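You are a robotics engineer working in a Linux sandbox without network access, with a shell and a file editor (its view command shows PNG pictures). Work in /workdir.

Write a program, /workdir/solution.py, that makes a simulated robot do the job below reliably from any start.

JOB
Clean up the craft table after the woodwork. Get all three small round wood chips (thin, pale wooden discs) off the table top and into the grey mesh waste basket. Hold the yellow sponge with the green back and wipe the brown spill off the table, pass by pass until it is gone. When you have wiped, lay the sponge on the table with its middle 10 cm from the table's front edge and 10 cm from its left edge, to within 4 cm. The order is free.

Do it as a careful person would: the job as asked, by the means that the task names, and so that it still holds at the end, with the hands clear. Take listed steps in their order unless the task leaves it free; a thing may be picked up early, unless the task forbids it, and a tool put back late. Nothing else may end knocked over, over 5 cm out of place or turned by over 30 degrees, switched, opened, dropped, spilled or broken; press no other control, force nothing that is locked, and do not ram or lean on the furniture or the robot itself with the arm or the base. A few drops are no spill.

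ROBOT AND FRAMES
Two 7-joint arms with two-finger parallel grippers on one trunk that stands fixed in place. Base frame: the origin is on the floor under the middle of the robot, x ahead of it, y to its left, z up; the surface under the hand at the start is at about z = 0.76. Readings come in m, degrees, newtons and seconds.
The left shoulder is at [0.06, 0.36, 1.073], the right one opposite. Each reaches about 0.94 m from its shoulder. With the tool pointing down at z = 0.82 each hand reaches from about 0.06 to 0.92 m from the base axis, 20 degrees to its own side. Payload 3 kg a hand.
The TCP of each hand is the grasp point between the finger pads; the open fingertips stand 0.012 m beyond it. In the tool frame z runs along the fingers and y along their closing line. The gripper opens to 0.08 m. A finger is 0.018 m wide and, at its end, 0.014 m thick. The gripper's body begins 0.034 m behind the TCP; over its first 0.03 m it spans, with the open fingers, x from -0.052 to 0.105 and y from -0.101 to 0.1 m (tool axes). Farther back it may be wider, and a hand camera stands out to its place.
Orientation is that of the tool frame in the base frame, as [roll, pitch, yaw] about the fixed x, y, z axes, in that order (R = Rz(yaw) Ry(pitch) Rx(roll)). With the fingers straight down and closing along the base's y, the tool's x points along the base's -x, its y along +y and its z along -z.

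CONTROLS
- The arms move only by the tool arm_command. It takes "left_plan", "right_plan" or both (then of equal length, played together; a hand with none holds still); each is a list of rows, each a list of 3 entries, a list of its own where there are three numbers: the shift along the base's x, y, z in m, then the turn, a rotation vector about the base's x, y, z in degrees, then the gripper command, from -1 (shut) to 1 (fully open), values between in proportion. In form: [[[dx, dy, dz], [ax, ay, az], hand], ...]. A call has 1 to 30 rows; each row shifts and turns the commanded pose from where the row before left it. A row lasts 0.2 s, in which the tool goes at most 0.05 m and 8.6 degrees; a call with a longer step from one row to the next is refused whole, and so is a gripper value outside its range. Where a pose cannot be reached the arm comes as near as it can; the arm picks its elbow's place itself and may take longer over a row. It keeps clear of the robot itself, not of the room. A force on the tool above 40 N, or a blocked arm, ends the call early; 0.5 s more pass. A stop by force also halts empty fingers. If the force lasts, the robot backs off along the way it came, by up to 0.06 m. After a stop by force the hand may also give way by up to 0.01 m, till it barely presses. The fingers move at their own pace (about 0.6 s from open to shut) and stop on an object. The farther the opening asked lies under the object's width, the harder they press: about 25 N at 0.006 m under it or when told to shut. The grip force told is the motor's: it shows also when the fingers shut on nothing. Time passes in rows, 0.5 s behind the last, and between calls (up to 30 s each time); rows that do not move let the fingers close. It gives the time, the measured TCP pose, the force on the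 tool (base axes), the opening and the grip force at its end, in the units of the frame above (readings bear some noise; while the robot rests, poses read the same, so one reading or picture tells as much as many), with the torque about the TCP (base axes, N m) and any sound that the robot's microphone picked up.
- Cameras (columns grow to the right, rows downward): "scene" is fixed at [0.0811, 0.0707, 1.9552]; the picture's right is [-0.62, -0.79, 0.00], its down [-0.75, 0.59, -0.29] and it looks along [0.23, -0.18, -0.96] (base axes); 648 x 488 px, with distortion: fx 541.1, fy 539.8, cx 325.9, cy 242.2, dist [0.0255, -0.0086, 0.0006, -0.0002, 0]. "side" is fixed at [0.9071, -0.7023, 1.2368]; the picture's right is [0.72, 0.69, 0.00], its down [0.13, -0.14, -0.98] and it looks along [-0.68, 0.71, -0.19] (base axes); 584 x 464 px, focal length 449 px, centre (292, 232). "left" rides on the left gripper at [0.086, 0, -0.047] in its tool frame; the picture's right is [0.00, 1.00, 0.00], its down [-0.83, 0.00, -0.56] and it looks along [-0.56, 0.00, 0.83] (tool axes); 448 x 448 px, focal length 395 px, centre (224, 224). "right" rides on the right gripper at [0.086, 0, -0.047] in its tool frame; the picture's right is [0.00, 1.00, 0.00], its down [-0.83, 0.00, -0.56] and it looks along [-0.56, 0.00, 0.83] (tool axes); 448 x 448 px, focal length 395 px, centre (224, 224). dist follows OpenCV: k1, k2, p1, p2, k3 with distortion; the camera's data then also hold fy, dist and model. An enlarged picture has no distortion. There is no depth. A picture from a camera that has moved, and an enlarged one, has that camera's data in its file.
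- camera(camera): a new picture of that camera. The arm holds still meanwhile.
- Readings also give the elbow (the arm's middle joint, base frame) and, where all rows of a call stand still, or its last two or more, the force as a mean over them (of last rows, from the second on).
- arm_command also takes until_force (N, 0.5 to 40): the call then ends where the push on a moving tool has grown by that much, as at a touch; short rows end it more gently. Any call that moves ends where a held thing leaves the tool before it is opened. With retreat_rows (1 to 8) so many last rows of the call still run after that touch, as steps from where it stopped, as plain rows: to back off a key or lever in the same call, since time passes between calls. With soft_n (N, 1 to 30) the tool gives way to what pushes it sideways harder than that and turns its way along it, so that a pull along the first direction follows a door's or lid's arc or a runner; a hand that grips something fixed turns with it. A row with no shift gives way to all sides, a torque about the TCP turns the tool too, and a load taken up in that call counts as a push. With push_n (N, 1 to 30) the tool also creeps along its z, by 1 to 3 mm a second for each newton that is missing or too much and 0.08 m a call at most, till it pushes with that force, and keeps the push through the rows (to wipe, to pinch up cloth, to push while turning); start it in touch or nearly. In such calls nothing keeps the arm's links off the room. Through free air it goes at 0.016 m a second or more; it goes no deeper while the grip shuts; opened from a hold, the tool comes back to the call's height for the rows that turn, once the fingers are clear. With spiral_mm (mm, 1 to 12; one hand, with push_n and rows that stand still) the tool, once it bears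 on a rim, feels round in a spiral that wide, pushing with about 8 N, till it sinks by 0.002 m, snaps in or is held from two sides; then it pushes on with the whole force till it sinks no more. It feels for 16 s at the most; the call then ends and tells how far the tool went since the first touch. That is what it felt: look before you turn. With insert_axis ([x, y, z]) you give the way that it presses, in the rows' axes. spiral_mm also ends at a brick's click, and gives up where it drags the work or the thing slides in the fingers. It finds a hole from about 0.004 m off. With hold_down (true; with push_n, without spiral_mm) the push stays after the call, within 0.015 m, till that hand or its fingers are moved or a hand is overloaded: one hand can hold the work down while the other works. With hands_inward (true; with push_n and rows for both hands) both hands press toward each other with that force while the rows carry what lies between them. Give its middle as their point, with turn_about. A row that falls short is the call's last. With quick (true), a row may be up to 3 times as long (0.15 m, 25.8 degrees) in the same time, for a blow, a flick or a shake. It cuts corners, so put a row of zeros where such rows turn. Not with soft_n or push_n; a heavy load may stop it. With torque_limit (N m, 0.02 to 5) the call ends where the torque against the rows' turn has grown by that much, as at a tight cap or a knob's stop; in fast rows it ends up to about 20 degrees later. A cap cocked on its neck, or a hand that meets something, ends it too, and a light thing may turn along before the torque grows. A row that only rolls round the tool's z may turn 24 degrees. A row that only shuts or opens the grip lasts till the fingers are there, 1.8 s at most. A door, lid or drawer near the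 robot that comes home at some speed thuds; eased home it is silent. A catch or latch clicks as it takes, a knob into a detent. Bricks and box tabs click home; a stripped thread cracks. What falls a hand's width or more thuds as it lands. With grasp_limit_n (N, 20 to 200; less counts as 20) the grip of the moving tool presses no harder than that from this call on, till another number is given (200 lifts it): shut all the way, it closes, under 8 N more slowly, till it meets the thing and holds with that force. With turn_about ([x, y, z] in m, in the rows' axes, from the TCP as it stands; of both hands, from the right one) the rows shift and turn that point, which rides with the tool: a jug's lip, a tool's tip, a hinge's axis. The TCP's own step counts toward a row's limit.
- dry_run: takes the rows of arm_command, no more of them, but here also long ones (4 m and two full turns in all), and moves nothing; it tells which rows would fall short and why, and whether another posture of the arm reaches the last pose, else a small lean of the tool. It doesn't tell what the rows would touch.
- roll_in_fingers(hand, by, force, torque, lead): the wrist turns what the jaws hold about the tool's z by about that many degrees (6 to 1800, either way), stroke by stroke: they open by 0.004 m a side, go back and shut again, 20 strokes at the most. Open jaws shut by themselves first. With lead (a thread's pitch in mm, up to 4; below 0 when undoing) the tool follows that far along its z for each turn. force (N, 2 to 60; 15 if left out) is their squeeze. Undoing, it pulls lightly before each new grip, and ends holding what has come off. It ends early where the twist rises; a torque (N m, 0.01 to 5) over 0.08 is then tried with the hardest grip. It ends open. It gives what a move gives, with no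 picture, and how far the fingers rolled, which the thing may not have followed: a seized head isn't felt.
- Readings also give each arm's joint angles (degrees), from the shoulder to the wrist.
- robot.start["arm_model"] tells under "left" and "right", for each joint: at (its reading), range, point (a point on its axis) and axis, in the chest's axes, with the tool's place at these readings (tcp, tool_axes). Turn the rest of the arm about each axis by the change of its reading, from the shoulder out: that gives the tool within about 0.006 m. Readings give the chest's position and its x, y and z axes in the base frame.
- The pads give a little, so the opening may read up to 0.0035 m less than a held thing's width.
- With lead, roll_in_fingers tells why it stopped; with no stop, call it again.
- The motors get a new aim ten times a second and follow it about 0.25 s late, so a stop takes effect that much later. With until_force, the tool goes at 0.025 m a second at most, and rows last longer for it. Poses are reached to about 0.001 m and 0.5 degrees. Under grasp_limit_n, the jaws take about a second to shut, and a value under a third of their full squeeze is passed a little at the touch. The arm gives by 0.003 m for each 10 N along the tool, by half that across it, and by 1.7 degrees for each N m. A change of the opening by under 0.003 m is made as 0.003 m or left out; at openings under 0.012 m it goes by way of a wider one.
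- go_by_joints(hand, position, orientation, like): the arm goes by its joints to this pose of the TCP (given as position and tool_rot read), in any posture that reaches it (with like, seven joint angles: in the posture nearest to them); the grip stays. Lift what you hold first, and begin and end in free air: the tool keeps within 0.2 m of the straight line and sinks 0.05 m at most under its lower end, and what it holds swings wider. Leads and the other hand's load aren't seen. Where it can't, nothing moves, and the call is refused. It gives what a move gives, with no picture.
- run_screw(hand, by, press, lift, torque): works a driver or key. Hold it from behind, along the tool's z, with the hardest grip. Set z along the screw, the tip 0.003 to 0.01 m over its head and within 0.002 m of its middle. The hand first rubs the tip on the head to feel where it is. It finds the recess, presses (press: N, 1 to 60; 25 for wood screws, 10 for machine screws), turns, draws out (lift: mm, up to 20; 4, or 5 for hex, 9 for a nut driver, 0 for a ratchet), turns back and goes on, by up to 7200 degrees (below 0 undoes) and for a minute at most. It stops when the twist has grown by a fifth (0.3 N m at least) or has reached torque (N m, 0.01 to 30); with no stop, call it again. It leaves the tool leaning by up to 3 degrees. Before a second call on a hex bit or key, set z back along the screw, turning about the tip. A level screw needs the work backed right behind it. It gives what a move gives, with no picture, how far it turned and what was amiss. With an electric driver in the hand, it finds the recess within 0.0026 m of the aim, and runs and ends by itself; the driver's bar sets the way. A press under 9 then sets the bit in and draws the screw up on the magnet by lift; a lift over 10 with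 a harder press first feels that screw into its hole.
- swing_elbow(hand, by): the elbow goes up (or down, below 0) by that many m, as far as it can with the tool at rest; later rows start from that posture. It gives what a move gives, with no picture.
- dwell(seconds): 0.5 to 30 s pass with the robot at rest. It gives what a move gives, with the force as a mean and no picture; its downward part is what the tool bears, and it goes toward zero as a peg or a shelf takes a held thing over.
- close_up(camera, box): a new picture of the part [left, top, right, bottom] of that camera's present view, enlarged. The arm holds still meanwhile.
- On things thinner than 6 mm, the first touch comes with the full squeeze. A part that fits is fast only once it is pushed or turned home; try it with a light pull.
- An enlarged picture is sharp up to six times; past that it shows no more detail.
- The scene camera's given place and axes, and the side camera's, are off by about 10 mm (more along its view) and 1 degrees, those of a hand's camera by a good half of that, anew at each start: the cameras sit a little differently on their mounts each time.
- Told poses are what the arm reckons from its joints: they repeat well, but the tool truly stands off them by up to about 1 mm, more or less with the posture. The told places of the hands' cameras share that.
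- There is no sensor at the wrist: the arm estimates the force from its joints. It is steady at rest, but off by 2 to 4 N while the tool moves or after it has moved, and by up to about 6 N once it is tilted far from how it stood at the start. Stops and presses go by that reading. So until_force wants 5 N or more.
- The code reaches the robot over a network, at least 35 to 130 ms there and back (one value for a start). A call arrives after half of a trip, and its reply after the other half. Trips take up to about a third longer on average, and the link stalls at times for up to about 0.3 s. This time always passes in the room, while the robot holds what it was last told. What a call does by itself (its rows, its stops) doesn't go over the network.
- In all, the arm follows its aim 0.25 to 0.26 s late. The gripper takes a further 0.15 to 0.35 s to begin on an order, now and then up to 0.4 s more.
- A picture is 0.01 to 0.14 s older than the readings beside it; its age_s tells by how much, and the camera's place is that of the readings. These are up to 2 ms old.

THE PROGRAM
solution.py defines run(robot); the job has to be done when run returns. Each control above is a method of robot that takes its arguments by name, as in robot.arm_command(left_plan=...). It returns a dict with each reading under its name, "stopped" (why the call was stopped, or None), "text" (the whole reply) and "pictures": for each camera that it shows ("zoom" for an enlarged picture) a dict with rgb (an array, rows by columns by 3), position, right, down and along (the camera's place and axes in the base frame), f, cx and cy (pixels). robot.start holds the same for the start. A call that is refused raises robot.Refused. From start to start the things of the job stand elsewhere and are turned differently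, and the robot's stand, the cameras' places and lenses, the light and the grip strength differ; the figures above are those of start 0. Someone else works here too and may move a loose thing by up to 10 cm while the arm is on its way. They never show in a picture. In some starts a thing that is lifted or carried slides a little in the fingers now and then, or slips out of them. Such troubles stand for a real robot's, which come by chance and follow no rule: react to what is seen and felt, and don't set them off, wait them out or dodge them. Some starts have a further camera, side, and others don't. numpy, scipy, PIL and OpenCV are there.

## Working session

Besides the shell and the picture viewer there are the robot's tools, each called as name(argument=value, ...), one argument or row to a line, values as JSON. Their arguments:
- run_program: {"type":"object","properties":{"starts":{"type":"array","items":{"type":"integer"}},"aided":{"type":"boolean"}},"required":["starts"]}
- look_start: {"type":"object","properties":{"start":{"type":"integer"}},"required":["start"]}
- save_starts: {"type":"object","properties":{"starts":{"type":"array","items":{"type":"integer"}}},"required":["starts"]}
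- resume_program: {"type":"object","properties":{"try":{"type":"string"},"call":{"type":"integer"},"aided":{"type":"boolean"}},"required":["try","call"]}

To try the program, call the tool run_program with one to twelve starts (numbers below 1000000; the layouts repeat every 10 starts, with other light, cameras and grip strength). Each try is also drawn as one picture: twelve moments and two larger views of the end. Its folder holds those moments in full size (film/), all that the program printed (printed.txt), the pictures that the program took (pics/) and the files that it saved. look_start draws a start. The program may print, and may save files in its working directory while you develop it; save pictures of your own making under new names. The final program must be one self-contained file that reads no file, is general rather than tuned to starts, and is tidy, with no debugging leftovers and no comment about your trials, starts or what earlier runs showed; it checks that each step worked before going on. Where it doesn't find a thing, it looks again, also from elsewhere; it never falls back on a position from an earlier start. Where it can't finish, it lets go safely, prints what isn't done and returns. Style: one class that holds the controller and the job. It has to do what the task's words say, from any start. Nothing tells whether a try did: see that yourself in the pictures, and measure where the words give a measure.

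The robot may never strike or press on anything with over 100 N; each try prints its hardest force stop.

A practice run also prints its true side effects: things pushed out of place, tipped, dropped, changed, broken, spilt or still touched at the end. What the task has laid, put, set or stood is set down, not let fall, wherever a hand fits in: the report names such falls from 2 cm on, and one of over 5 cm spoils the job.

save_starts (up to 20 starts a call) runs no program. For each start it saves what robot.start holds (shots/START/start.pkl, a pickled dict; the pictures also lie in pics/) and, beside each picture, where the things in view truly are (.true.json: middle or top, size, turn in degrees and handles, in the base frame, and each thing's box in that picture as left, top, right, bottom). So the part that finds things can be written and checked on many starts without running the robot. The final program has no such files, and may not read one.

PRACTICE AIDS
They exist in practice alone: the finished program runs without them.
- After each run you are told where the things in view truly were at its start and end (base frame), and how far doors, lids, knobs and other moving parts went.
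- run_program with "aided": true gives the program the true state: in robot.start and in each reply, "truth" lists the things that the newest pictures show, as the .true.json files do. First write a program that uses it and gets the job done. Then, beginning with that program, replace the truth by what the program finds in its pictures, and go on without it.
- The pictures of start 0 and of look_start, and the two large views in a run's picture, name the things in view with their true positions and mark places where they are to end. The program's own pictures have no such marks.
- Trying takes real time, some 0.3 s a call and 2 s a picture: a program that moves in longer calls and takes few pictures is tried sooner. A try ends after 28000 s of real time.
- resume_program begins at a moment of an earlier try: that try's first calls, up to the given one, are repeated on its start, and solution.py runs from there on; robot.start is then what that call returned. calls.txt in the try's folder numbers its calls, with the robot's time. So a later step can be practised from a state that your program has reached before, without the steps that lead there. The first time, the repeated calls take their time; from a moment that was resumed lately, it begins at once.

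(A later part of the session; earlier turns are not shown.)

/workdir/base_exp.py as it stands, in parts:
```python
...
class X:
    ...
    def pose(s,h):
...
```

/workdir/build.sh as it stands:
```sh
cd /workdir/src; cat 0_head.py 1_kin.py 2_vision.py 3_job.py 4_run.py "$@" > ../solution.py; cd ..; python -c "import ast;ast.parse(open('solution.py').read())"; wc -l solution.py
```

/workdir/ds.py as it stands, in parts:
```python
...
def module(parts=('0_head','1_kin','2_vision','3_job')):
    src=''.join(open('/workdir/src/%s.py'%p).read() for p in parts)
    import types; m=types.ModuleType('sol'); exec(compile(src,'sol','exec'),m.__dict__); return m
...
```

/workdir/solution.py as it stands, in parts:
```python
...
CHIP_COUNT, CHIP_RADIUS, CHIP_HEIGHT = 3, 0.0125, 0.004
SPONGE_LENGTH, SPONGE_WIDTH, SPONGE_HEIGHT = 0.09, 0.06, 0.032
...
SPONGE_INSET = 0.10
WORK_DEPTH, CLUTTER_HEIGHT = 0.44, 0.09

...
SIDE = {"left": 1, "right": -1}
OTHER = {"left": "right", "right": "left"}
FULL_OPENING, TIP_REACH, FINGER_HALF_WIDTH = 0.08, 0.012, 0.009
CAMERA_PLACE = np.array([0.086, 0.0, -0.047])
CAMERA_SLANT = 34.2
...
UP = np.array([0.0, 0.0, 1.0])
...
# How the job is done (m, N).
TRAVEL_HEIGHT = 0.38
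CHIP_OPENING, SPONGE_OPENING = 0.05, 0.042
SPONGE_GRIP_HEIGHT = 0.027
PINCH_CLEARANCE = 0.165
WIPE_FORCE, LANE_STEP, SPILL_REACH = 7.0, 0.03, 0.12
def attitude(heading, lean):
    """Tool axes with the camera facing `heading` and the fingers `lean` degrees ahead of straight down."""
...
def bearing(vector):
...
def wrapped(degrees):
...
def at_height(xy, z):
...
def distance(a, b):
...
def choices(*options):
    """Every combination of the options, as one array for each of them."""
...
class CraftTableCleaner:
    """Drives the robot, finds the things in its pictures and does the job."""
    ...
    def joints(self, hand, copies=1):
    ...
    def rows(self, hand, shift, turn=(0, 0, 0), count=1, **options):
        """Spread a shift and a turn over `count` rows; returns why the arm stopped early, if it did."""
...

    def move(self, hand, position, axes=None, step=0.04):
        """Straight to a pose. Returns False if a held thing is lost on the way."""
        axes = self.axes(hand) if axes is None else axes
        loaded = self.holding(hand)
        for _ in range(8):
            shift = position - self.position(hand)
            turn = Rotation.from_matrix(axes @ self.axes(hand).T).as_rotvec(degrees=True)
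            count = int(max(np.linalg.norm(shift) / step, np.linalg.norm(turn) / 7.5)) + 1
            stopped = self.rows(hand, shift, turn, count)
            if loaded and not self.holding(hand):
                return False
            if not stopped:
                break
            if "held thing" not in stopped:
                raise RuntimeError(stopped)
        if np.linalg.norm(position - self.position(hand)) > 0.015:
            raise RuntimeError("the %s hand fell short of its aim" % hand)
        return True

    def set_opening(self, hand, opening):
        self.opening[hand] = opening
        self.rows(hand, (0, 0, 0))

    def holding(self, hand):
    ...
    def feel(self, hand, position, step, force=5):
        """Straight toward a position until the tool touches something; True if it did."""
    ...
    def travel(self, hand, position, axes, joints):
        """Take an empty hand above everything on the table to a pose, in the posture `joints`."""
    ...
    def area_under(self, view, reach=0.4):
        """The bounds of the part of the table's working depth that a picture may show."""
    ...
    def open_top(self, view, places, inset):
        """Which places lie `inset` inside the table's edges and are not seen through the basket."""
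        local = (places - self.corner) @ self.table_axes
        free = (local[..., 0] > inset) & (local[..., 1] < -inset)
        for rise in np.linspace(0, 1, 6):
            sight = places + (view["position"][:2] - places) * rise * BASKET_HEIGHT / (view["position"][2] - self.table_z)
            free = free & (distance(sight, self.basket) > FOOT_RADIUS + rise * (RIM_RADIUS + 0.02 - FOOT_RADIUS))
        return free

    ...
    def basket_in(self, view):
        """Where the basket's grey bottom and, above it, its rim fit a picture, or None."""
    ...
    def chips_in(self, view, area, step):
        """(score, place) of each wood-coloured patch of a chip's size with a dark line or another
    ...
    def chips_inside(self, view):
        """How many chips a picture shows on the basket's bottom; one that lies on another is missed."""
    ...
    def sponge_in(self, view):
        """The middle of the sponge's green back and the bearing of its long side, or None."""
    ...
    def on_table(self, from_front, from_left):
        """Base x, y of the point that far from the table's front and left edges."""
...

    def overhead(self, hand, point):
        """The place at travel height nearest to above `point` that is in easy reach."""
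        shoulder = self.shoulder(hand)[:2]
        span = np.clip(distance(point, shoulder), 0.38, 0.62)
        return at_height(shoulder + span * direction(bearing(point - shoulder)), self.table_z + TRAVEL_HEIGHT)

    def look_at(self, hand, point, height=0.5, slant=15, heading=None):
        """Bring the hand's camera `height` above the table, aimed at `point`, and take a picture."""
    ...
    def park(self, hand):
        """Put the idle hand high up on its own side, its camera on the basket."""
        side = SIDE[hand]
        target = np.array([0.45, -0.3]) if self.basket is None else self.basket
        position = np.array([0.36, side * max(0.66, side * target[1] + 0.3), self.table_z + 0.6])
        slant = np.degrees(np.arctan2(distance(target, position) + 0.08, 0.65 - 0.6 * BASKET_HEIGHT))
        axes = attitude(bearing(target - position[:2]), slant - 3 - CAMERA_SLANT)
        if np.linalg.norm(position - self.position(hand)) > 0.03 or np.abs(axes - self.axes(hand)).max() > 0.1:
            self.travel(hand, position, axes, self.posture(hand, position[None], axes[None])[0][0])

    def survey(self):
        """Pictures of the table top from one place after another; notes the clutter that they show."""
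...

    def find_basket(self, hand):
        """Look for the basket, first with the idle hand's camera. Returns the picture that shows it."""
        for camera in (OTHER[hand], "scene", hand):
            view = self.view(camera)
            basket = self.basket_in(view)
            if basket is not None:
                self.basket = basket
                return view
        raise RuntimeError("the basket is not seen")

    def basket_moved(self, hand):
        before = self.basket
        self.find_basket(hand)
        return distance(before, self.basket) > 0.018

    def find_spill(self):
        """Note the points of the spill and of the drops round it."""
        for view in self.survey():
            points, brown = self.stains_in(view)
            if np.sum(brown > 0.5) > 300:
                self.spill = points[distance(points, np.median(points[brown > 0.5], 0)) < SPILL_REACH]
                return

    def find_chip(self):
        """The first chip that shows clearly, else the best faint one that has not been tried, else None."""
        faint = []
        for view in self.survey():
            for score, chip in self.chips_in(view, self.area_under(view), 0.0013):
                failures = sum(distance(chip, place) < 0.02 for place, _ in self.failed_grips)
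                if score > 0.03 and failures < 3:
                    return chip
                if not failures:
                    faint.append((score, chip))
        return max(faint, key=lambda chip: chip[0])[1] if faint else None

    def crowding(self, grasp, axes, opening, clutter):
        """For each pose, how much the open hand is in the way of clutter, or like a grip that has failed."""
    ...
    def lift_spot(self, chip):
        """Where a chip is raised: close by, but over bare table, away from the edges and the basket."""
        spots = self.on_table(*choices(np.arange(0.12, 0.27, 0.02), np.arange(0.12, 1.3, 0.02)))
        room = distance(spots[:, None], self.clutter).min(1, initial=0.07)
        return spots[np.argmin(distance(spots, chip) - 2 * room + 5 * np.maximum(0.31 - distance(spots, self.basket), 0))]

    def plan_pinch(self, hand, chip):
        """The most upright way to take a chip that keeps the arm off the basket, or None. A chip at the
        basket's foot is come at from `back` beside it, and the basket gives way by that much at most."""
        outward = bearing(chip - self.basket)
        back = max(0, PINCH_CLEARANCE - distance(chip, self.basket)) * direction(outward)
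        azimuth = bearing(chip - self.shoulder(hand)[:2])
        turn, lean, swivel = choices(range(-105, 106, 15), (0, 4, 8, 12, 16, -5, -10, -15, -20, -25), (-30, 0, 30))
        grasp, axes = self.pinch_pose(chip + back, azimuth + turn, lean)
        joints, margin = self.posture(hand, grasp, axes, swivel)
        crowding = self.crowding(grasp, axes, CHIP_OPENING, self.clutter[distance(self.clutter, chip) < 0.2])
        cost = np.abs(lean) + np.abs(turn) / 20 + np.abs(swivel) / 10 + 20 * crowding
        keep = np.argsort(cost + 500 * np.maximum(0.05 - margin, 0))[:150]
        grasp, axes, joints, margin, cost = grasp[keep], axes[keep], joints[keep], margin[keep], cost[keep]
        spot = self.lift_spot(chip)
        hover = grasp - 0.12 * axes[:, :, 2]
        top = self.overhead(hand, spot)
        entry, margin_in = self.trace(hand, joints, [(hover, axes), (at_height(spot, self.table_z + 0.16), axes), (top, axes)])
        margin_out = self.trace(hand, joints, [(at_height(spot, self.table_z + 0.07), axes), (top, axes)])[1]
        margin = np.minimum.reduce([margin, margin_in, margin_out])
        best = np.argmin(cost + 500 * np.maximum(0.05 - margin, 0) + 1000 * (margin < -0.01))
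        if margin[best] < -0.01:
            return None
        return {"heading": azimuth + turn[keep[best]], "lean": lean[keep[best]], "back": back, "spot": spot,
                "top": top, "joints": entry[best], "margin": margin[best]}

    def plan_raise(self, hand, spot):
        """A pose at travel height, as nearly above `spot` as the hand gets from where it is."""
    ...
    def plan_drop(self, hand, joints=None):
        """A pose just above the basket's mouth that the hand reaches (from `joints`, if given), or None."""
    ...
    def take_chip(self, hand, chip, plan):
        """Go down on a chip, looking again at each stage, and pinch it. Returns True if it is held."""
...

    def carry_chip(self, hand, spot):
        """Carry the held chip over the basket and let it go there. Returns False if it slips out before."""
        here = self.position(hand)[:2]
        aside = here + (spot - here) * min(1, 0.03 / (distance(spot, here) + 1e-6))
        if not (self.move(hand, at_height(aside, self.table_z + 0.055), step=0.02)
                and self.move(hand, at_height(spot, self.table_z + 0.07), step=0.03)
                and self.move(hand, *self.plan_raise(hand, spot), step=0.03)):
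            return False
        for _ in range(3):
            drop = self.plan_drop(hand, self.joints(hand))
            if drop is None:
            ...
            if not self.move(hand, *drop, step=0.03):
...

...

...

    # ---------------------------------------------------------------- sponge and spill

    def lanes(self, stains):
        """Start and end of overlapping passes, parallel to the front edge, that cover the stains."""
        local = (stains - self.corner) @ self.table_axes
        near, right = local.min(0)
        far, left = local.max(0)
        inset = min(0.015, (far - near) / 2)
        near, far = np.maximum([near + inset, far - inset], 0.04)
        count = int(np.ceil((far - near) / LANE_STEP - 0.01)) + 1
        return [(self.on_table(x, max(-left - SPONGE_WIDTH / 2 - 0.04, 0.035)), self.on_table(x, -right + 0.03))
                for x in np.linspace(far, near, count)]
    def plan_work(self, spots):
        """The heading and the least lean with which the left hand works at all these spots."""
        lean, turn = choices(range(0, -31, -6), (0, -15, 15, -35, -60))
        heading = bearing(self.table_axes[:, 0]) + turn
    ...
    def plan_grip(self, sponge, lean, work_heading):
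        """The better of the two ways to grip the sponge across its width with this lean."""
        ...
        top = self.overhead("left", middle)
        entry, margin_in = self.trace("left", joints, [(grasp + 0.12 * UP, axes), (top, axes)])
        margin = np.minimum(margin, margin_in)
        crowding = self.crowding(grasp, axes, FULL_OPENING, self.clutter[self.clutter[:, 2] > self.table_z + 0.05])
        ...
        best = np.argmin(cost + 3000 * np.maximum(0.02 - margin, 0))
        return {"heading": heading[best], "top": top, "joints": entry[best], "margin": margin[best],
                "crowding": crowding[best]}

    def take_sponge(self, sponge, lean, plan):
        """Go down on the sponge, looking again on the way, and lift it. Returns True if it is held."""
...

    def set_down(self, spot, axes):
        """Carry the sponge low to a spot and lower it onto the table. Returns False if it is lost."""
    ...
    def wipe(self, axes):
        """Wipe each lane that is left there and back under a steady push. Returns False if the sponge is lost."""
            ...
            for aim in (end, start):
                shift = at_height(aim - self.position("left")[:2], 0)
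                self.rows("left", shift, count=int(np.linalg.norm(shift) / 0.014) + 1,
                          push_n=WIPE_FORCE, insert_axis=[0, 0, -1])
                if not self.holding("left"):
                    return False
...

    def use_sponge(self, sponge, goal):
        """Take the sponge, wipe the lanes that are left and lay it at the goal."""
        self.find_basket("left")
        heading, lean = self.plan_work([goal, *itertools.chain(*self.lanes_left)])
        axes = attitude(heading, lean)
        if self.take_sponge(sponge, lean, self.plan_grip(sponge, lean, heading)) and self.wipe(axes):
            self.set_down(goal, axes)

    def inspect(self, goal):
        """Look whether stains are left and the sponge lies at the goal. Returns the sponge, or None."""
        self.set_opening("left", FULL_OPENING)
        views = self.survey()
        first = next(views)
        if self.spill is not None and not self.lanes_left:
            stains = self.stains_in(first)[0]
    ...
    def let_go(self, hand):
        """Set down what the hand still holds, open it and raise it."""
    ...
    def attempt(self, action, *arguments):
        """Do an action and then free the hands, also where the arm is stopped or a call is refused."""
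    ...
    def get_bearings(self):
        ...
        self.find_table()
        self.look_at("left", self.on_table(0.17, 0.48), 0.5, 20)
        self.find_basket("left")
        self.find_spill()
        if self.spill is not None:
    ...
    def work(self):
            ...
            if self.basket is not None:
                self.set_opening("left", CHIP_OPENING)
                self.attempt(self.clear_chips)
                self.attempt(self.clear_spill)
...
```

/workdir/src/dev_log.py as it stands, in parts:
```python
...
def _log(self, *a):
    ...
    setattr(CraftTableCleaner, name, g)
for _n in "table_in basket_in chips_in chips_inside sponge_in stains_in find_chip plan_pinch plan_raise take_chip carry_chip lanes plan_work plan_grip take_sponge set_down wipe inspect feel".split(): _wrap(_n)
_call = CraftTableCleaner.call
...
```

```bash
cd /workdir && rm -rf src_v2 && cp -r src src_v2 && python3 - <<'EOF'
import re
def sub(path, old, new):
    s=open(path).read()
    assert s.count(old)==1,(path,old,s.count(old))
    open(path,'w').write(s.replace(old,new))
H,K,V,J=['src/%s.py'%n for n in ('0_head','1_kin','2_vision','3_job')]

# --- controller: one loop for all straight moves
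s=open(K).read()
a=s.index('    def move(self, hand, position, axes=None, step=0.04):'); b=s.index('    def set_opening(')
s=s[:a]+'''    def drive(self, hand, position, axes, step, **options):
        """Straight toward a pose, and on where a held thing only shifts; returns why the arm stopped early."""
        for _ in range(8):
            shift = position - self.position(hand)
            turn = Rotation.from_matrix(axes @ self.axes(hand).T).as_rotvec(degrees=True)
            count = int(max(np.linalg.norm(shift) / step, np.linalg.norm(turn) / 7.5)) + 1
            stopped = self.rows(hand, shift, turn, count, **options)
            if not (stopped and "held thing" in stopped and self.holding(hand)):
                break
        return stopped

    def move(self, hand, position, axes=None, step=0.04):
        """Straight to a pose. Returns False if a held thing is lost on the way."""
        loaded = self.holding(hand)
        stopped = self.drive(hand, position, self.axes(hand) if axes is None else axes, step)
        if loaded and not self.holding(hand):
            return False
        if stopped or np.linalg.norm(position - self.position(hand)) > 0.015:
            raise RuntimeError(stopped or "the %s hand fell short of its aim" % hand)
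        return True

'''+s[b:]
open(K,'w').write(s)
sub(K,'''        shift = position - self.position(hand)
        return bool(self.rows(hand, shift, count=int(np.linalg.norm(shift) / step) + 1, until_force=force))
''','''        return bool(self.drive(hand, position, self.axes(hand), step, until_force=force))
''')
sub(J,'''                shift = at_height(aim - self.position("left")[:2], 0)
                self.rows("left", shift, count=int(np.linalg.norm(shift) / 0.014) + 1,
                          push_n=WIPE_FORCE, insert_axis=[0, 0, -1])
''','''                self.drive("left", at_height(aim, self.position("left")[2]), self.axes("left"), 0.014,
                           push_n=WIPE_FORCE, insert_axis=[0, 0, -1])
''')

# --- table coordinates
sub(J,'''    def overhead(self''','''    def from_edges(self, points):
        """How far points lie from the table's front edge and from its left edge."""
        return (points[..., :2] - self.corner) @ self.table_axes * [1, -1]

    def overhead(self''')
sub(V,'''        local = (places - self.corner) @ self.table_axes
        free = (local[..., 0] > inset) & (local[..., 1] < -inset)
''','''        free = self.from_edges(places).min(-1) > inset
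''')
sub(J,'''        local = (stains - self.corner) @ self.table_axes
        near, right = local.min(0)
        far, left = local.max(0)
''','''        near, left = self.from_edges(stains).min(0)
        far, right = self.from_edges(stains).max(0)
''')
sub(J,'''max(-left - SPONGE_WIDTH / 2 - 0.04, 0.035)), self.on_table(x, -right + 0.03))''','''max(left - SPONGE_WIDTH / 2 - 0.04, 0.035)), self.on_table(x, right + 0.03))''')

# --- parking and the basket
sub(J,'''        position = np.array([0.36, side * max(0.66, side * target[1] + 0.3), self.table_z + 0.6])
''','''        aside = max(PARKING[hand], side * target[1] + 0.3)
        position = np.array([np.clip(target[0] - 0.12, 0.36, 0.58), side * aside, self.table_z + 0.6])
''')
sub(H,'''TRAVEL_HEIGHT = 0.38
''','''TRAVEL_HEIGHT = 0.38
PARKING = {"left": 0.55, "right": 0.66}
''')
s=open(J).read()
a=s.index('    def find_basket('); b=s.index('    def find_spill(')
s=s[:a]+'''    def find_basket(self, hand):
        """Look for the basket, first with the idle hand's camera. Returns the picture that shows it.
        A picture from afar counts only where it shows a shift larger than its own error."""
        for camera in (OTHER[hand], "scene", hand):
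            view = self.view(camera)
            basket = self.basket_in(view)
            if basket is not None:
                close = camera in SIDE and distance(basket, view["position"]) < 0.65
                if close or self.basket is None or distance(basket, self.basket) > 0.045:
                    self.basket = basket
                return view
        raise RuntimeError("the basket is not seen")

    def basket_moved(self, hand):
        before = self.basket
        self.find_basket(hand)
        return distance(before, self.basket) > 0.018

    def count_inside(self):
        """How many chips the basket is seen to hold."""
        self.park("right")
        return self.chips_inside(self.find_basket("left"))

'''+s[b:]
open(J,'w').write(s)
sub(J,'''                if not failures:
                    faint''','''                if not failures and self.binned < CHIP_COUNT:
                    faint''')
sub(J,'''"""The first chip that shows clearly, else the best faint one that has not been tried, else None."""''',
      '''"""The first chip that shows clearly; else, while one is missing, the best faint one not yet tried."""''')

# --- chips
sub(J,'np.arange(0.12, 0.27, 0.02), np.arange(0.12, 1.3, 0.02)','np.arange(0.15, 0.26, 0.02), np.arange(0.15, 1.3, 0.02)')
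sub(J,'''        cost = np.abs(lean) + np.abs(turn) / 20 + np.abs(swivel) / 10 + 20 * crowding
''','''        spread = np.array([FINGER_HALF_WIDTH, CHIP_OPENING / 2 + FINGER_THICKNESS]) @ np.abs(axes[:, :2, :2].transpose(0, 2, 1) @ self.table_axes)
        overhang = np.maximum(spread + 0.004 - self.from_edges(chip), 0).max(1)
        cost = np.abs(lean) + np.abs(turn) / 20 + np.abs(swivel) / 10 + 20 * crowding + 1000 * overhang
''')
sub(H,'''FULL_OPENING, TIP_REACH, FINGER_HALF_WIDTH = 0.08, 0.012, 0.009
''','''FULL_OPENING, TIP_REACH, FINGER_HALF_WIDTH, FINGER_THICKNESS = 0.08, 0.012, 0.009, 0.014
''')
s=open(J).read()
a=s.index('    def carry_chip('); b=s.index('    # ---------------------------------------------------------------- sponge and spill')
s=s[:a]+'''    def carry_low(self, hand, spot):
        """Carry the held chip just above the table to a spot. Returns False if it slips out."""
        here = self.position(hand)[:2]
        aside = here + (spot - here) * min(1, 0.03 / (distance(spot, here) + 1e-6))
        return (self.move(hand, at_height(aside, self.table_z + 0.055), step=0.02)
                and self.move(hand, at_height(spot, self.table_z + 0.06), step=0.03))

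    def carry_to_basket(self, hand, spot):
        """Raise the held chip at a spot and let it go in the basket's mouth. Returns False if it slips out before."""
        if not (self.carry_low(hand, spot) and self.move(hand, *self.plan_raise(hand, spot), step=0.03)):
            return False
        for _ in range(3):
            drop = self.plan_drop(hand, self.joints(hand))
            if drop is None:
                raise RuntimeError("the basket is out of reach")
            if not self.move(hand, *drop, step=0.03):
                return False
            if not self.basket_moved(hand):
                break
        else:
            raise RuntimeError("the basket is not seen at one place")
        self.rows(hand, (0, 0, 0))
        held = self.holding(hand)
        self.set_opening(hand, CHIP_OPENING)
        return held

    def choose_hand(self, chip):
        """The hand that takes a chip and its plan: if there is one, a hand that also reaches the basket."""
        options = []
        for hand in SIDE:
            plan = self.plan_pinch(hand, chip)
            if plan:
                plan["delivers"] = self.plan_drop(hand) is not None
                if plan["delivers"] and plan["margin"] > 0.02:
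                    return hand, plan
                options.append((hand, plan))
        return max(options, key=lambda option: (option[1]["delivers"], option[1]["margin"]), default=(None, None))

    def bin_chip(self, chip):
        """Take one chip to the basket and see whether it has arrived, or take it within the other hand's reach."""
        inside = self.count_inside()
        hand, plan = self.choose_hand(chip)
        self.failed_grips.append((chip, plan["heading"] if plan else 0))
        if not (plan and self.take_chip(hand, chip, plan)):
            return
        self.failed_grips.pop()
        if not plan["delivers"]:
            self.carry_low(hand, self.lift_spot(self.on_table(0.15, self.corner[1])))
        elif self.carry_to_basket(hand, plan["spot"]):
            self.binned += 1
        else:
            self.let_go(hand)
            self.binned += self.count_inside() > inside

    def clear_chips(self):
        """Bin chips until all are seen in the basket or none is seen on the table."""
        self.set_opening("left", CHIP_OPENING)
        for _ in range(5 * CHIP_COUNT):
            if self.binned >= CHIP_COUNT and self.count_inside() >= CHIP_COUNT:
                return
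            chip = self.find_chip()
            if chip is None:
                return
            self.attempt(self.bin_chip, chip)

'''+s[b:]
open(J,'w').write(s)
sub(J,'''                self.set_opening("left", CHIP_OPENING)
                self.attempt(self.clear_chips)''','''                self.attempt(self.clear_chips)''')
sub(J,'''[(at_height(spot, self.table_z + 0.07), axes), (top, axes)]''','''[(at_height(spot, self.table_z + 0.06), axes), (top, axes)]''')

# --- sponge
sub(J,'''choices(range(0, -31, -6), (0, -15, 15, -35, -60))''','''choices(range(-30, 25, 6), (0, -15, 15, -35, -60))''')
sub(J,'''[(grasp + 0.12 * UP, axes), (top, axes)])
        margin = np.minimum(margin, margin_in)''','''[(grasp - 0.13 * axes[:, :, 2], axes), (top, axes)])
        margin = np.minimum(margin, margin_in)''')
sub(J,'''        return {"heading": heading[best], "top": top, "joints": entry[best], "margin": margin[best],
                "crowding": crowding[best]}
''','''        return {"heading": heading[best], "lean": lean, "top": top, "joints": entry[best], "crowding": crowding[best]}
''')
s=open(J).read()
a=s.index('    def take_sponge('); b=s.index('    def set_down(')
s=s[:a]+'''    def take_sponge(self, sponge, plan):
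        """Go down on the sponge, looking again on the way, and lift it. Returns True if it is held."""
        heading, lean = plan["heading"], plan["lean"]
        grasp, axes = at_height(sponge[0], self.table_z + SPONGE_GRIP_HEIGHT), attitude(heading, lean)
        self.park("right")
        self.travel("left", plan["top"], axes, plan["joints"])
        for above, allowed in ((0.13, 0.03), (0.075, 0.01)):
            self.move("left", grasp - above * axes[:, 2], axes)
            seen = self.sponge_in(self.view("left"))
            if seen is None or distance(seen[0], grasp) > allowed:
                return False
            heading += wrapped(2 * (seen[1] - heading)) / 2
            grasp, axes = at_height(seen[0], grasp[2]), attitude(heading, lean)
        self.move("left", grasp - 0.075 * axes[:, 2], axes)
        if self.feel("left", grasp, 0.005, force=6) and self.position("left")[2] > grasp[2] + 0.004:
            self.failed_grips.append((grasp, heading))
            return False
        self.set_opening("left", SPONGE_OPENING)
        return self.holding("left") and self.move("left", grasp + 0.025 * UP, step=0.015)

'''+s[b:]
a=s.index('    def use_sponge('); b=s.index('    def inspect(')
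s=s[:a]+'''    def use_sponge(self, sponge, goal):
        """Take the sponge, wipe the lanes that are left and lay it at the goal. Where it lies too close
        to other things for the leaning hand, only bring it forward with the hand upright."""
        self.find_basket("left")
        heading, lean = self.plan_work([sponge[0], goal, *itertools.chain(*self.lanes_left)])
        plan = self.plan_grip(sponge, lean, heading)
        from_front, from_left = self.from_edges(sponge[0])
        if plan["crowding"] > 0.5 and from_front > FREE_DEPTH + 0.02:
            if self.take_sponge(sponge, self.plan_grip(sponge, 0, heading)):
                self.set_down(self.on_table(FREE_DEPTH, from_left), attitude(heading, 0))
        elif self.take_sponge(sponge, plan) and self.wipe(attitude(heading, lean)):
            self.set_down(goal, attitude(heading, lean))

'''+s[b:]
open(J,'w').write(s)
sub(H,'WORK_DEPTH, CLUTTER_HEIGHT = 0.44, 0.09','FREE_DEPTH, WORK_DEPTH, CLUTTER_HEIGHT = 0.2, 0.44, 0.09')

# --- bearings
sub(J,'''        self.look_at("left", self.on_table(0.17, 0.48), 0.5, 20)
        self.find_basket("left")
''','''        for from_left in (0.45, 0.6, 0.35):
            # The finger pads show best against the table top; each picture adds to the calibration.
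            if not self.camera_shift["right"].any():
                self.look_at("right", self.on_table(0.1, from_left), 0.5, 0, bearing(self.table_axes[:, 0]))
        self.look_at("left", self.on_table(0.17, 0.48), 0.5, 20)
        self.find_basket("left")
''')
sub('src/dev_log.py','take_chip carry_chip','choose_hand take_chip carry_low carry_to_basket')
EOF
cat ev.sh; cat build.sh
cat > src/dev_right.py <<'EOF'


_pd = CraftTableCleaner.plan_drop
CraftTableCleaner.plan_drop = lambda self, hand, joints=None: None if hand == "left" else _pd(self, hand, joints)
_cc = CraftTableCleaner.clear_chips
def _cc2(self):
    _cc(self)
    _log(self, "FULL SURVEY")
    for view in self.survey(): self.chips_in(view, self.area_under(view), 0.0013); self.sponge_in(view)
CraftTableCleaner.clear_chips = _cc2
EOF
cat src/dev_log.py src/dev_right.py > src/dev_x.py; sh build.sh dev_x.py; python3 -c "import solution"; wc -l solution.py
```

```text
for r in $(ls -d runs/$1_start* | sort -t t -k3 -n); do echo "== $r"; grep -E "RAISED|REFUSED|-> False|-> None|STOP" $r/log.txt | grep -vE "feel .*-> False|as much as was asked" | sed -E 's/\{heading.*\}\)/)/; s/\[\[.*\]\]//' | cut -c1-${2:-170}; done
cd /workdir/src; cat 0_head.py 1_kin.py 2_vision.py 3_job.py 4_run.py "$@" > ../solution.py; cd ..; python -c "import ast;ast.parse(open('solution.py').read())"; wc -l solution.py
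1002 solution.py
1002 solution.py
```

run_program(
  starts=[40,41,42,43,44,45,46,47,48,49],
  aided=true,
)

```text
start 40: the program ran to its end; ended at 418 s after 224 calls; force stops 0; side effects: none; picture: runs/009_start40/film.png
truly, at the start (base frame, m): wooden disc middle [0.392, -0.042, 0.762], turned 157.0 degrees; waste paper basket middle [0.354, -0.272, 0.905], turned 179.0 degrees; wooden disc middle [0.503, -0.086, 0.762], turned -33.0 degrees; wooden disc middle [0.485, 0.004, 0.762], turned -165.0 degrees; sponge middle [0.451, 0.306, 0.776]
truly, at the end (base frame, m): wooden disc middle [0.392, -0.042, 0.762], turned 157.0 degrees; waste paper basket middle [0.354, -0.272, 0.905], turned 179.0 degrees; wooden disc middle [0.503, -0.086, 0.762], turned -33.0 degrees; wooden disc middle [0.485, 0.004, 0.762], turned -165.0 degrees; sponge middle [0.353, 0.296, 0.776]; table front strip top [0.385, -0.5, 0.76], turned -90.0 degrees
truly, parts that move: heat tool switch slides from 0 (shut) to 10 (open) mm: -0 at the start, -0 to -0 on the way, -0 at the end
Interrupted: the basket is not seen
Interrupted: the basket is not seen
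Interrupted: the basket is not seen
Interrupted: the basket is not seen
Interrupted: the basket is not seen
Interrupted: the basket is not seen
Interrupted: the basket is not seen
Interrupted: the basket is not seen
Interrupted: the basket is not seen
Not done: 3 of the chips not seen to reach the basket.

start 41: the program ran to its end; ended at 418 s after 231 calls; force stops 0; side effects: none; picture: runs/009_start41/film.png
truly, at the start (base frame, m): wooden disc middle [0.503, -0.012, 0.762], turned 108.0 degrees; waste paper basket middle [0.425, -0.276, 0.905], turned 11.0 degrees; wooden disc middle [0.542, 0.124, 0.762], turned 66.0 degrees; wooden disc middle [0.329, -0.004, 0.762], turned -103.0 degrees; sponge middle [0.428, 0.337, 0.776]; table front strip top [0.435, -0.45, 0.76], turned -90.0 degrees
truly, at the end (base frame, m): wooden disc middle [0.503, -0.012, 0.762], turned 108.0 degrees; waste paper basket middle [0.425, -0.276, 0.905], turned 11.0 degrees; wooden disc middle [0.542, 0.124, 0.762], turned 66.0 degrees; wooden disc middle [0.453, -0.281, 0.766], turned -85.0 degrees; sponge middle [0.402, 0.352, 0.776]; table front strip top [0.435, -0.45, 0.76], turned -90.0 degrees
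truly, parts that move: heat tool switch slides from 0 (shut) to 10 (open) mm: -0 at the start, -0 to -0 on the way, -0 at the end
Interrupted: the basket is not seen
Interrupted: the basket is not seen
Interrupted: the basket is not seen
Interrupted: the basket is not seen
Interrupted: the basket is not seen
Interrupted: the basket is not seen
Interrupted: the basket is not seen
Not done: 2 of the chips not seen to reach the basket.

start 42: the program ran to its end; ended at 464 s after 243 calls; force stops 0; side effects: none; picture: runs/009_start42/film.png
truly, at the start (base frame, m): wooden disc middle [0.436, -0.074, 0.762], turned -5.0 degrees; waste paper basket middle [0.369, -0.284, 0.905], turned 7.0 degrees; wooden disc middle [0.457, 0.002, 0.762], turned 158.0 degrees; wooden disc middle [0.262, 0.128, 0.762], turned 73.0 degrees; sponge middle [0.468, 0.29, 0.776]; table front strip top [0.385, -0.5, 0.76], turned -90.0 degrees
truly, at the end (base frame, m): wooden disc middle [0.436, -0.074, 0.762], turned -5.0 degrees; waste paper basket middle [0.369, -0.284, 0.905], turned 7.0 degrees; wooden disc middle [0.457, 0.002, 0.762], turned 158.0 degrees; wooden disc middle [0.256, 0.121, 0.762], turned 51.0 degrees; sponge middle [0.352, 0.302, 0.776]; table front strip top [0.385, -0.5, 0.76], turned -90.0 degrees
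truly, parts that move: heat tool switch slides from 0 (shut) to 10 (open) mm: -0 at the start, -0 to -0 on the way, -0 at the end
Interrupted: the basket is not seen
Interrupted: the basket is not seen
Interrupted: the basket is not seen
Interrupted: the basket is not seen
Interrupted: the basket is not seen
Interrupted: the basket is not seen
Interrupted: the basket is not seen
Interrupted: the basket is not seen
Interrupted: the basket is not seen
Not done: 3 of the chips not seen to reach the basket.

start 43: the program ran to its end; ended at 399 s after 225 calls; force stops 0; side effects: none; picture: runs/009_start43/film.png
truly, at the start (base frame, m): wooden disc middle [0.475, -0.03, 0.762], turned -115.0 degrees; waste paper basket middle [0.4, -0.25, 0.905], turned -90.0 degrees; wooden disc middle [0.269, 0.186, 0.762], turned -129.0 degrees; wooden disc middle [0.382, -0.034, 0.762], turned -36.0 degrees; sponge middle [0.383, 0.235, 0.776]; table front strip top [0.385, -0.5, 0.76], turned -90.0 degrees
truly, at the end (base frame, m): wooden disc middle [0.475, -0.03, 0.762], turned -115.0 degrees; waste paper basket middle [0.4, -0.25, 0.905], turned -90.0 degrees; wooden disc middle [0.424, -0.262, 0.766], turned -108.0 degrees; wooden disc middle [0.384, -0.242, 0.766], turned -62.0 degrees; sponge middle [0.353, 0.295, 0.776]; table front strip top [0.385, -0.5, 0.76], turned -90.0 degrees
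truly, parts that move: heat tool switch slides from 0 (shut) to 10 (open) mm: -0 at the start, -0 to -0 on the way, -0 at the end
Not done: 1 of the chips not seen to reach the basket.

start 44: the program ran to its end; ended at 491 s after 258 calls; force stops 0; side effects: none; picture: runs/009_start44/film.png
truly, at the start (base frame, m): wooden disc middle [0.402, -0.118, 0.762], turned 89.0 degrees; waste paper basket middle [0.366, -0.305, 0.905], turned -164.0 degrees; wooden disc middle [0.344, -0.016, 0.762], turned 13.0 degrees; wooden disc middle [0.491, -0.036, 0.762], turned 162.0 degrees; sponge middle [0.461, 0.256, 0.776]; table front strip top [0.385, -0.55, 0.76], turned -90.0 degrees
truly, at the end (base frame, m): wooden disc middle [0.402, -0.118, 0.762], turned 89.0 degrees; waste paper basket middle [0.366, -0.305, 0.905], turned -164.0 degrees; wooden disc middle [0.345, -0.042, 0.762], turned 17.0 degrees; wooden disc middle [0.491, -0.036, 0.762], turned 162.0 degrees; sponge middle [0.352, 0.248, 0.776]; table front strip top [0.385, -0.55, 0.76], turned -90.0 degrees
truly, parts that move: heat tool switch slides from 0 (shut) to 10 (open) mm: -0 at the start, -0 to -0 on the way, -0 at the end
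Interrupted: the basket is not seen
Interrupted: the basket is not seen
Interrupted: the basket is not seen
Interrupted: the basket is not seen
Interrupted: the basket is not seen
Interrupted: the basket is not seen
Interrupted: the basket is not seen
Interrupted: the basket is not seen
Interrupted: the basket is not seen
Interrupted: the basket is not seen
Interrupted: the basket is not seen
Interrupted: the basket is not seen
Not done: 3 of the chips not seen to reach the basket.

start 45: the program ran to its end; ended at 437 s after 239 calls; force stops 0; side effects: none; picture: runs/009_start45/film.png
truly, at the start (base frame, m): wooden disc middle [0.267, -0.176, 0.762], turned -125.0 degrees; waste paper basket middle [0.323, -0.466, 0.905], turned -109.0 degrees; wooden disc middle [0.297, -0.046, 0.762], turned -122.0 degrees; wooden disc middle [0.307, -0.137, 0.762], turned -169.0 degrees; sponge middle [0.443, 0.26, 0.776]
truly, at the end (base frame, m): wooden disc middle [0.267, -0.176, 0.762], turned -125.0 degrees; waste paper basket middle [0.323, -0.466, 0.905], turned -109.0 degrees; wooden disc middle [0.297, -0.046, 0.762], turned -122.0 degrees; wooden disc middle [0.307, -0.137, 0.762], turned -169.0 degrees; sponge middle [0.303, 0.252, 0.776]; table front strip top [0.335, -0.55, 0.76], turned -90.0 degrees
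truly, parts that move: heat tool switch slides from 0 (shut) to 10 (open) mm: -0 at the start, -0 to -0 on the way, -0 at the end
Interrupted: the basket is not seen
Interrupted: the basket is not seen
Interrupted: the basket is not seen
Interrupted: the basket is not seen
Interrupted: the basket is not seen
Interrupted: the basket is not seen
Interrupted: the basket is not seen
Interrupted: the basket is not seen
Interrupted: the basket is not seen
Not done: 3 of the chips not seen to reach the basket.

start 46: the program ran to its end; ended at 259 s after 163 calls; force stops 0; side effects: none; picture: runs/009_start46/film.png
truly, at the start (base frame, m): wooden disc middle [0.692, 0.049, 0.762], turned -89.0 degrees; waste paper basket middle [0.717, -0.275, 0.905], turned 106.0 degrees; wooden disc middle [0.629, 0.007, 0.762], turned -13.0 degrees; wooden disc middle [0.665, -0.063, 0.762], turned 85.0 degrees; sponge middle [0.797, 0.35, 0.776]; table front strip top [0.735, -0.45, 0.76], turned -90.0 degrees
truly, at the end (base frame, m): wooden disc middle [0.707, -0.252, 0.766], turned -112.0 degrees; waste paper basket middle [0.717, -0.275, 0.905], turned 106.0 degrees; wooden disc middle [0.745, -0.274, 0.766], turned 20.0 degrees; wooden disc middle [0.706, -0.294, 0.766], turned 139.0 degrees; sponge middle [0.702, 0.35, 0.776]; table front strip top [0.735, -0.45, 0.76], turned -90.0 degrees
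truly, parts that move: heat tool switch slides from 0 (shut) to 10 (open) mm: -0 at the start, -0 to -0 on the way, -0 at the end
Done: the chips are in the basket, the spill is gone and the sponge lies at its place.

start 47: the program ran to its end; ended at 497 s after 270 calls; force stops 0; side effects: none; picture: runs/009_start47/film.png
truly, at the start (base frame, m): wooden disc middle [0.369, -0.021, 0.762], turned -51.0 degrees; waste paper basket middle [0.324, -0.226, 0.905], turned 98.0 degrees; wooden disc middle [0.323, 0.02, 0.762], turned 102.0 degrees; wooden disc middle [0.366, 0.141, 0.762], turned -122.0 degrees; sponge middle [0.441, 0.06, 0.776]
truly, at the end (base frame, m): wooden disc middle [0.352, -0.224, 0.766], turned -162.0 degrees; waste paper basket middle [0.324, -0.226, 0.905], turned 97.0 degrees; wooden disc middle [0.323, 0.02, 0.762], turned 102.0 degrees; wooden disc middle [0.312, -0.201, 0.766], turned -84.0 degrees; sponge middle [0.298, 0.342, 0.776]; table front strip top [0.335, -0.45, 0.76], turned -90.0 degrees
truly, parts that move: heat tool switch slides from 0 (shut) to 10 (open) mm: -0 at the start, -0 to -0 on the way, -0 at the end
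Interrupted: the basket is not seen
Interrupted: the basket is not seen
Interrupted: the basket is not seen
Interrupted: the basket is not seen
Interrupted: the basket is not seen
Interrupted: the basket is not seen
Not done: 1 of the chips not seen to reach the basket.

start 48: the program ran to its end; ended at 309 s after 196 calls; force stops 0; side effects: none; picture: runs/009_start48/film.png
truly, at the start (base frame, m): wooden disc middle [0.401, -0.017, 0.762], turned -25.0 degrees; waste paper basket middle [0.493, -0.333, 0.905], turned -7.0 degrees; wooden disc middle [0.609, -0.154, 0.762], turned -72.0 degrees; wooden disc middle [0.529, -0.115, 0.762], turned -130.0 degrees; sponge middle [0.584, 0.074, 0.776]
truly, at the end (base frame, m): wooden disc middle [0.524, -0.336, 0.766], turned -59.0 degrees; waste paper basket middle [0.493, -0.335, 0.905], turned -7.0 degrees; wooden disc middle [0.485, -0.357, 0.766], turned -2.0 degrees; wooden disc middle [0.483, -0.315, 0.766], turned -149.0 degrees; sponge middle [0.461, 0.299, 0.776]; table front strip top [0.485, -0.5, 0.76], turned -90.0 degrees
truly, parts that move: heat tool switch slides from 0 (shut) to 10 (open) mm: -0 at the start, -0 to -0 on the way, -0 at the end
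Done: the chips are in the basket, the spill is gone and the sponge lies at its place.

start 49: the program ran to its end; ended at 295 s after 169 calls; force stops 0; side effects: none; picture: runs/009_start49/film.png
truly, at the start (base frame, m): wooden disc middle [0.394, 0.115, 0.762], turned 105.0 degrees; waste paper basket middle [0.312, -0.443, 0.905], turned -171.0 degrees; wooden disc middle [0.223, -0.011, 0.762], turned -22.0 degrees; wooden disc middle [0.398, -0.089, 0.762], turned -103.0 degrees; sponge middle [0.375, 0.299, 0.776]
truly, at the end (base frame, m): wooden disc middle [0.309, -0.405, 0.766], turned 40.0 degrees; waste paper basket middle [0.325, -0.429, 0.905], turned 180.0 degrees; wooden disc middle [0.333, -0.442, 0.766], turned -43.0 degrees; wooden disc middle [0.308, -0.449, 0.766], turned -153.0 degrees; sponge middle [0.304, 0.297, 0.776]; table front strip top [0.335, -0.5, 0.76], turned -90.0 degrees
truly, parts that move: heat tool switch slides from 0 (shut) to 10 (open) mm: -0 at the start, -0 to -0 on the way, -0 at the end
Done: the chips are in the basket, the spill is gone and the sponge lies at its place.
```

```bash
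cd /workdir && grep -v "picture" runs/009_start40/log.txt | sed -E 's/joints: \[[^]]*\]//' | cut -c1-230 | sed -n 1,32p; grep picture runs/009_start40/log.txt | head -24 | cut -c1-60 | paste - - -
```

```text
   7.7 table_in (view) -> ([0.255, 0.396], [[1.0, 0.004], [-0.004, 1.0]]) | L [0.413, 0.22, 1.302] 0.05 0.0
   9.3 table_in (view) -> ([0.254, 0.396], [[1.0, 0.0], [0.0, 1.0]]) | L [0.412, 0.245, 1.182] 0.05 0.1
  25.9 basket_in (view) -> [0.357, -0.274] | L [0.378, -0.028, 1.194] 0.05 0.1
  28.9 stains_in (view) -> (array(6405, 2), array(6405,)) | L [0.392, 0.196, 1.187] 0.05 0.1
  28.9 lanes (array(6083, 2)) -> (([0.37, 0.263], [0.37, 0.045]), ([0.346, 0.263], [0.346, 0.045]), ([0.322, 0.263], [0.322, 0.045])) | L [0.392, 0.196, 1.187] 0.05 0.1
  30.6 chips_in (view, ([0.244, -0.205], [0.704, 0.406]), 0.001) -> ((0.068, [0.488, 0.001]), (0.064, [0.506, -0.09]), (0.064, [0.394, -0.045])) | L [0.392, 0.196, 1.187] 0.05 0.1
  30.6 find_chip () -> [0.488, 0.001] | L [0.392, 0.196, 1.187] 0.05 0.1
  30.6 basket_in (view) -> [0.357, -0.274] | L [0.392, 0.196, 1.187] 0.05 0.1
  30.6 chips_inside (view) -> 0 | L [0.392, 0.196, 1.187] 0.05 0.1
  30.6 plan_pinch (left, [0.488, 0.001]) -> {heading: -40.018, lean: 0.000, back: [0.0, 0.0], spot: [0.484, 0.006], top: [0.484, 0.006, 1.14], , margin: 0.072} | L [0.392, 0.196, 1.187] 0.05 0.1
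  30.6 plan_pinch (right, [0.488, 0.001]) -> {heading: 40.129, lean: 0.000, back: [0.0, 0.0], spot: [0.484, 0.006], top: [0.484, 0.006, 1.14], , margin: 0.055} | L [0.392, 0.196, 1.187] 0.05 0.1
  30.6 choose_hand ([0.488, 0.001]) -> (right, {heading: 40.129, lean: 0.000, back: [0.0, 0.0], spot: [0.484, 0.006], top: [0.484, 0.006, 1.14], , margin: 0.055, delivers: True}) | L [0.392, 0.196, 1.187] 0.05 0.1
  41.8 basket_in (view) -> None | L [0.36, 0.55, 1.36] 0.05 0.0
  41.8 basket_in (view) -> None | L [0.36, 0.55, 1.36] 0.05 0.0
  41.8 basket_in (view) -> None | L [0.36, 0.55, 1.36] 0.05 0.0
  41.8 take_chip RAISED RuntimeError('the basket is not seen')
  52.1 chips_in (view, ([0.244, -0.205], [0.704, 0.406]), 0.001) -> ((0.070, [0.488, -0.0]), (0.061, [0.394, -0.045]), (0.055, [0.506, -0.091])) | L [0.392, 0.196, 1.188] 0.05 0.0
  52.1 find_chip () -> [0.488, -0.0] | L [0.392, 0.196, 1.188] 0.05 0.0
  52.1 basket_in (view) -> [0.357, -0.274] | L [0.392, 0.196, 1.188] 0.05 0.0
  52.1 chips_inside (view) -> 0 | L [0.392, 0.196, 1.188] 0.05 0.0
  52.1 plan_pinch (left, [0.488, -0.0]) -> {heading: -40.106, lean: 0.000, back: [0.0, 0.0], spot: [0.484, 0.006], top: [0.484, 0.006, 1.14], , margin: 0.072} | L [0.392, 0.196, 1.188] 0.05 0.0
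  52.1 plan_pinch (right, [0.488, -0.0]) -> {heading: 70.040, lean: 0.000, back: [0.0, 0.0], spot: [0.484, 0.006], top: [0.484, 0.006, 1.14], , margin: 0.054} | L [0.392, 0.196, 1.188] 0.05 0.0
  52.1 choose_hand ([0.488, -0.0]) -> (right, {heading: 70.040, lean: 0.000, back: [0.0, 0.0], spot: [0.484, 0.006], top: [0.484, 0.006, 1.14], , margin: 0.054, delivers: True}) | L [0.392, 0.196, 1.188] 0.05 0.0
  63.2 basket_in (view) -> None | L [0.36, 0.55, 1.36] 0.05 0.0
  63.2 basket_in (view) -> None | L [0.36, 0.55, 1.36] 0.05 0.0
  63.2 basket_in (view) -> None | L [0.36, 0.55, 1.36] 0.05 0.0
  63.2 take_chip RAISED RuntimeError('the basket is not seen')
  73.1 chips_in (view, ([0.244, -0.205], [0.704, 0.406]), 0.001) -> ((0.067, [0.488, -0.0]), (0.061, [0.506, -0.09]), (0.047, [0.394, -0.046])) | L [0.393, 0.196, 1.188] 0.05 0.2
  73.1 find_chip () -> [0.488, -0.0] | L [0.393, 0.196, 1.188] 0.05 0.2
  73.1 basket_in (view) -> [0.357, -0.274] | L [0.393, 0.196, 1.188] 0.05 0.2
  73.1 chips_inside (view) -> 0 | L [0.393, 0.196, 1.188] 0.05 0.2
  73.1 plan_pinch (left, [0.488, -0.0]) -> {heading: -40.102, lean: 0.000, back: [0.0, 0.0], spot: [0.484, 0.006], top: [0.484, 0.006, 1.14], , margin: 0.072} | L [0.393, 0.196, 1.188] 0.05 0.2
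   7.7 picture 5 left [0.0, 0.0, 0.0]	   9.3 picture 7 left [0.0, 0.0, 0.0]	  17.9 picture 10 right [0.0, 0.0, 0.0]
  25.9 picture 13 left [-2.911, -0.818, -4.288]	  25.9 picture 14 right [-1.46, -2.712, -7.115]	  28.9 picture 17 left [-2.702, -0.689, -4.56]
  30.6 picture 20 left [-2.662, -1.014, -4.814]	  30.6 picture 21 right [-2.202, -1.909, -7.345]	  41.8 picture 25 left [-2.824, -0.934, -4.698]
  41.8 picture 26 scene [0.0, 0.0, 0.0]	  41.8 picture 27 right [-2.184, -1.891, -7.4]	  52.1 picture 31 left [-2.332, -0.676, -4.182]
  52.1 picture 32 right [-2.458, -1.805, -7.394]	  63.2 picture 36 left [-2.605, -0.872, -4.49]	  63.2 picture 37 scene [0.0, 0.0, 0.0]
  63.2 picture 38 right [-2.367, -2.032, -7.019]	  73.1 picture 42 left [-2.152, -0.588, -4.023]	  73.1 picture 43 right [-1.929, -2.14, -7.29]
  84.8 picture 47 left [-2.829, -0.854, -4.191]	  84.8 picture 48 scene [0.0, 0.0, 0.0]	  84.8 picture 49 right [-2.368, -2.332, -7.322]
  96.0 picture 53 left [-2.324, -0.519, -4.023]	  96.0 picture 54 right [-1.705, -2.271, -6.581]	 107.5 picture 58 left [-2.885, -0.726, -3.735]
```

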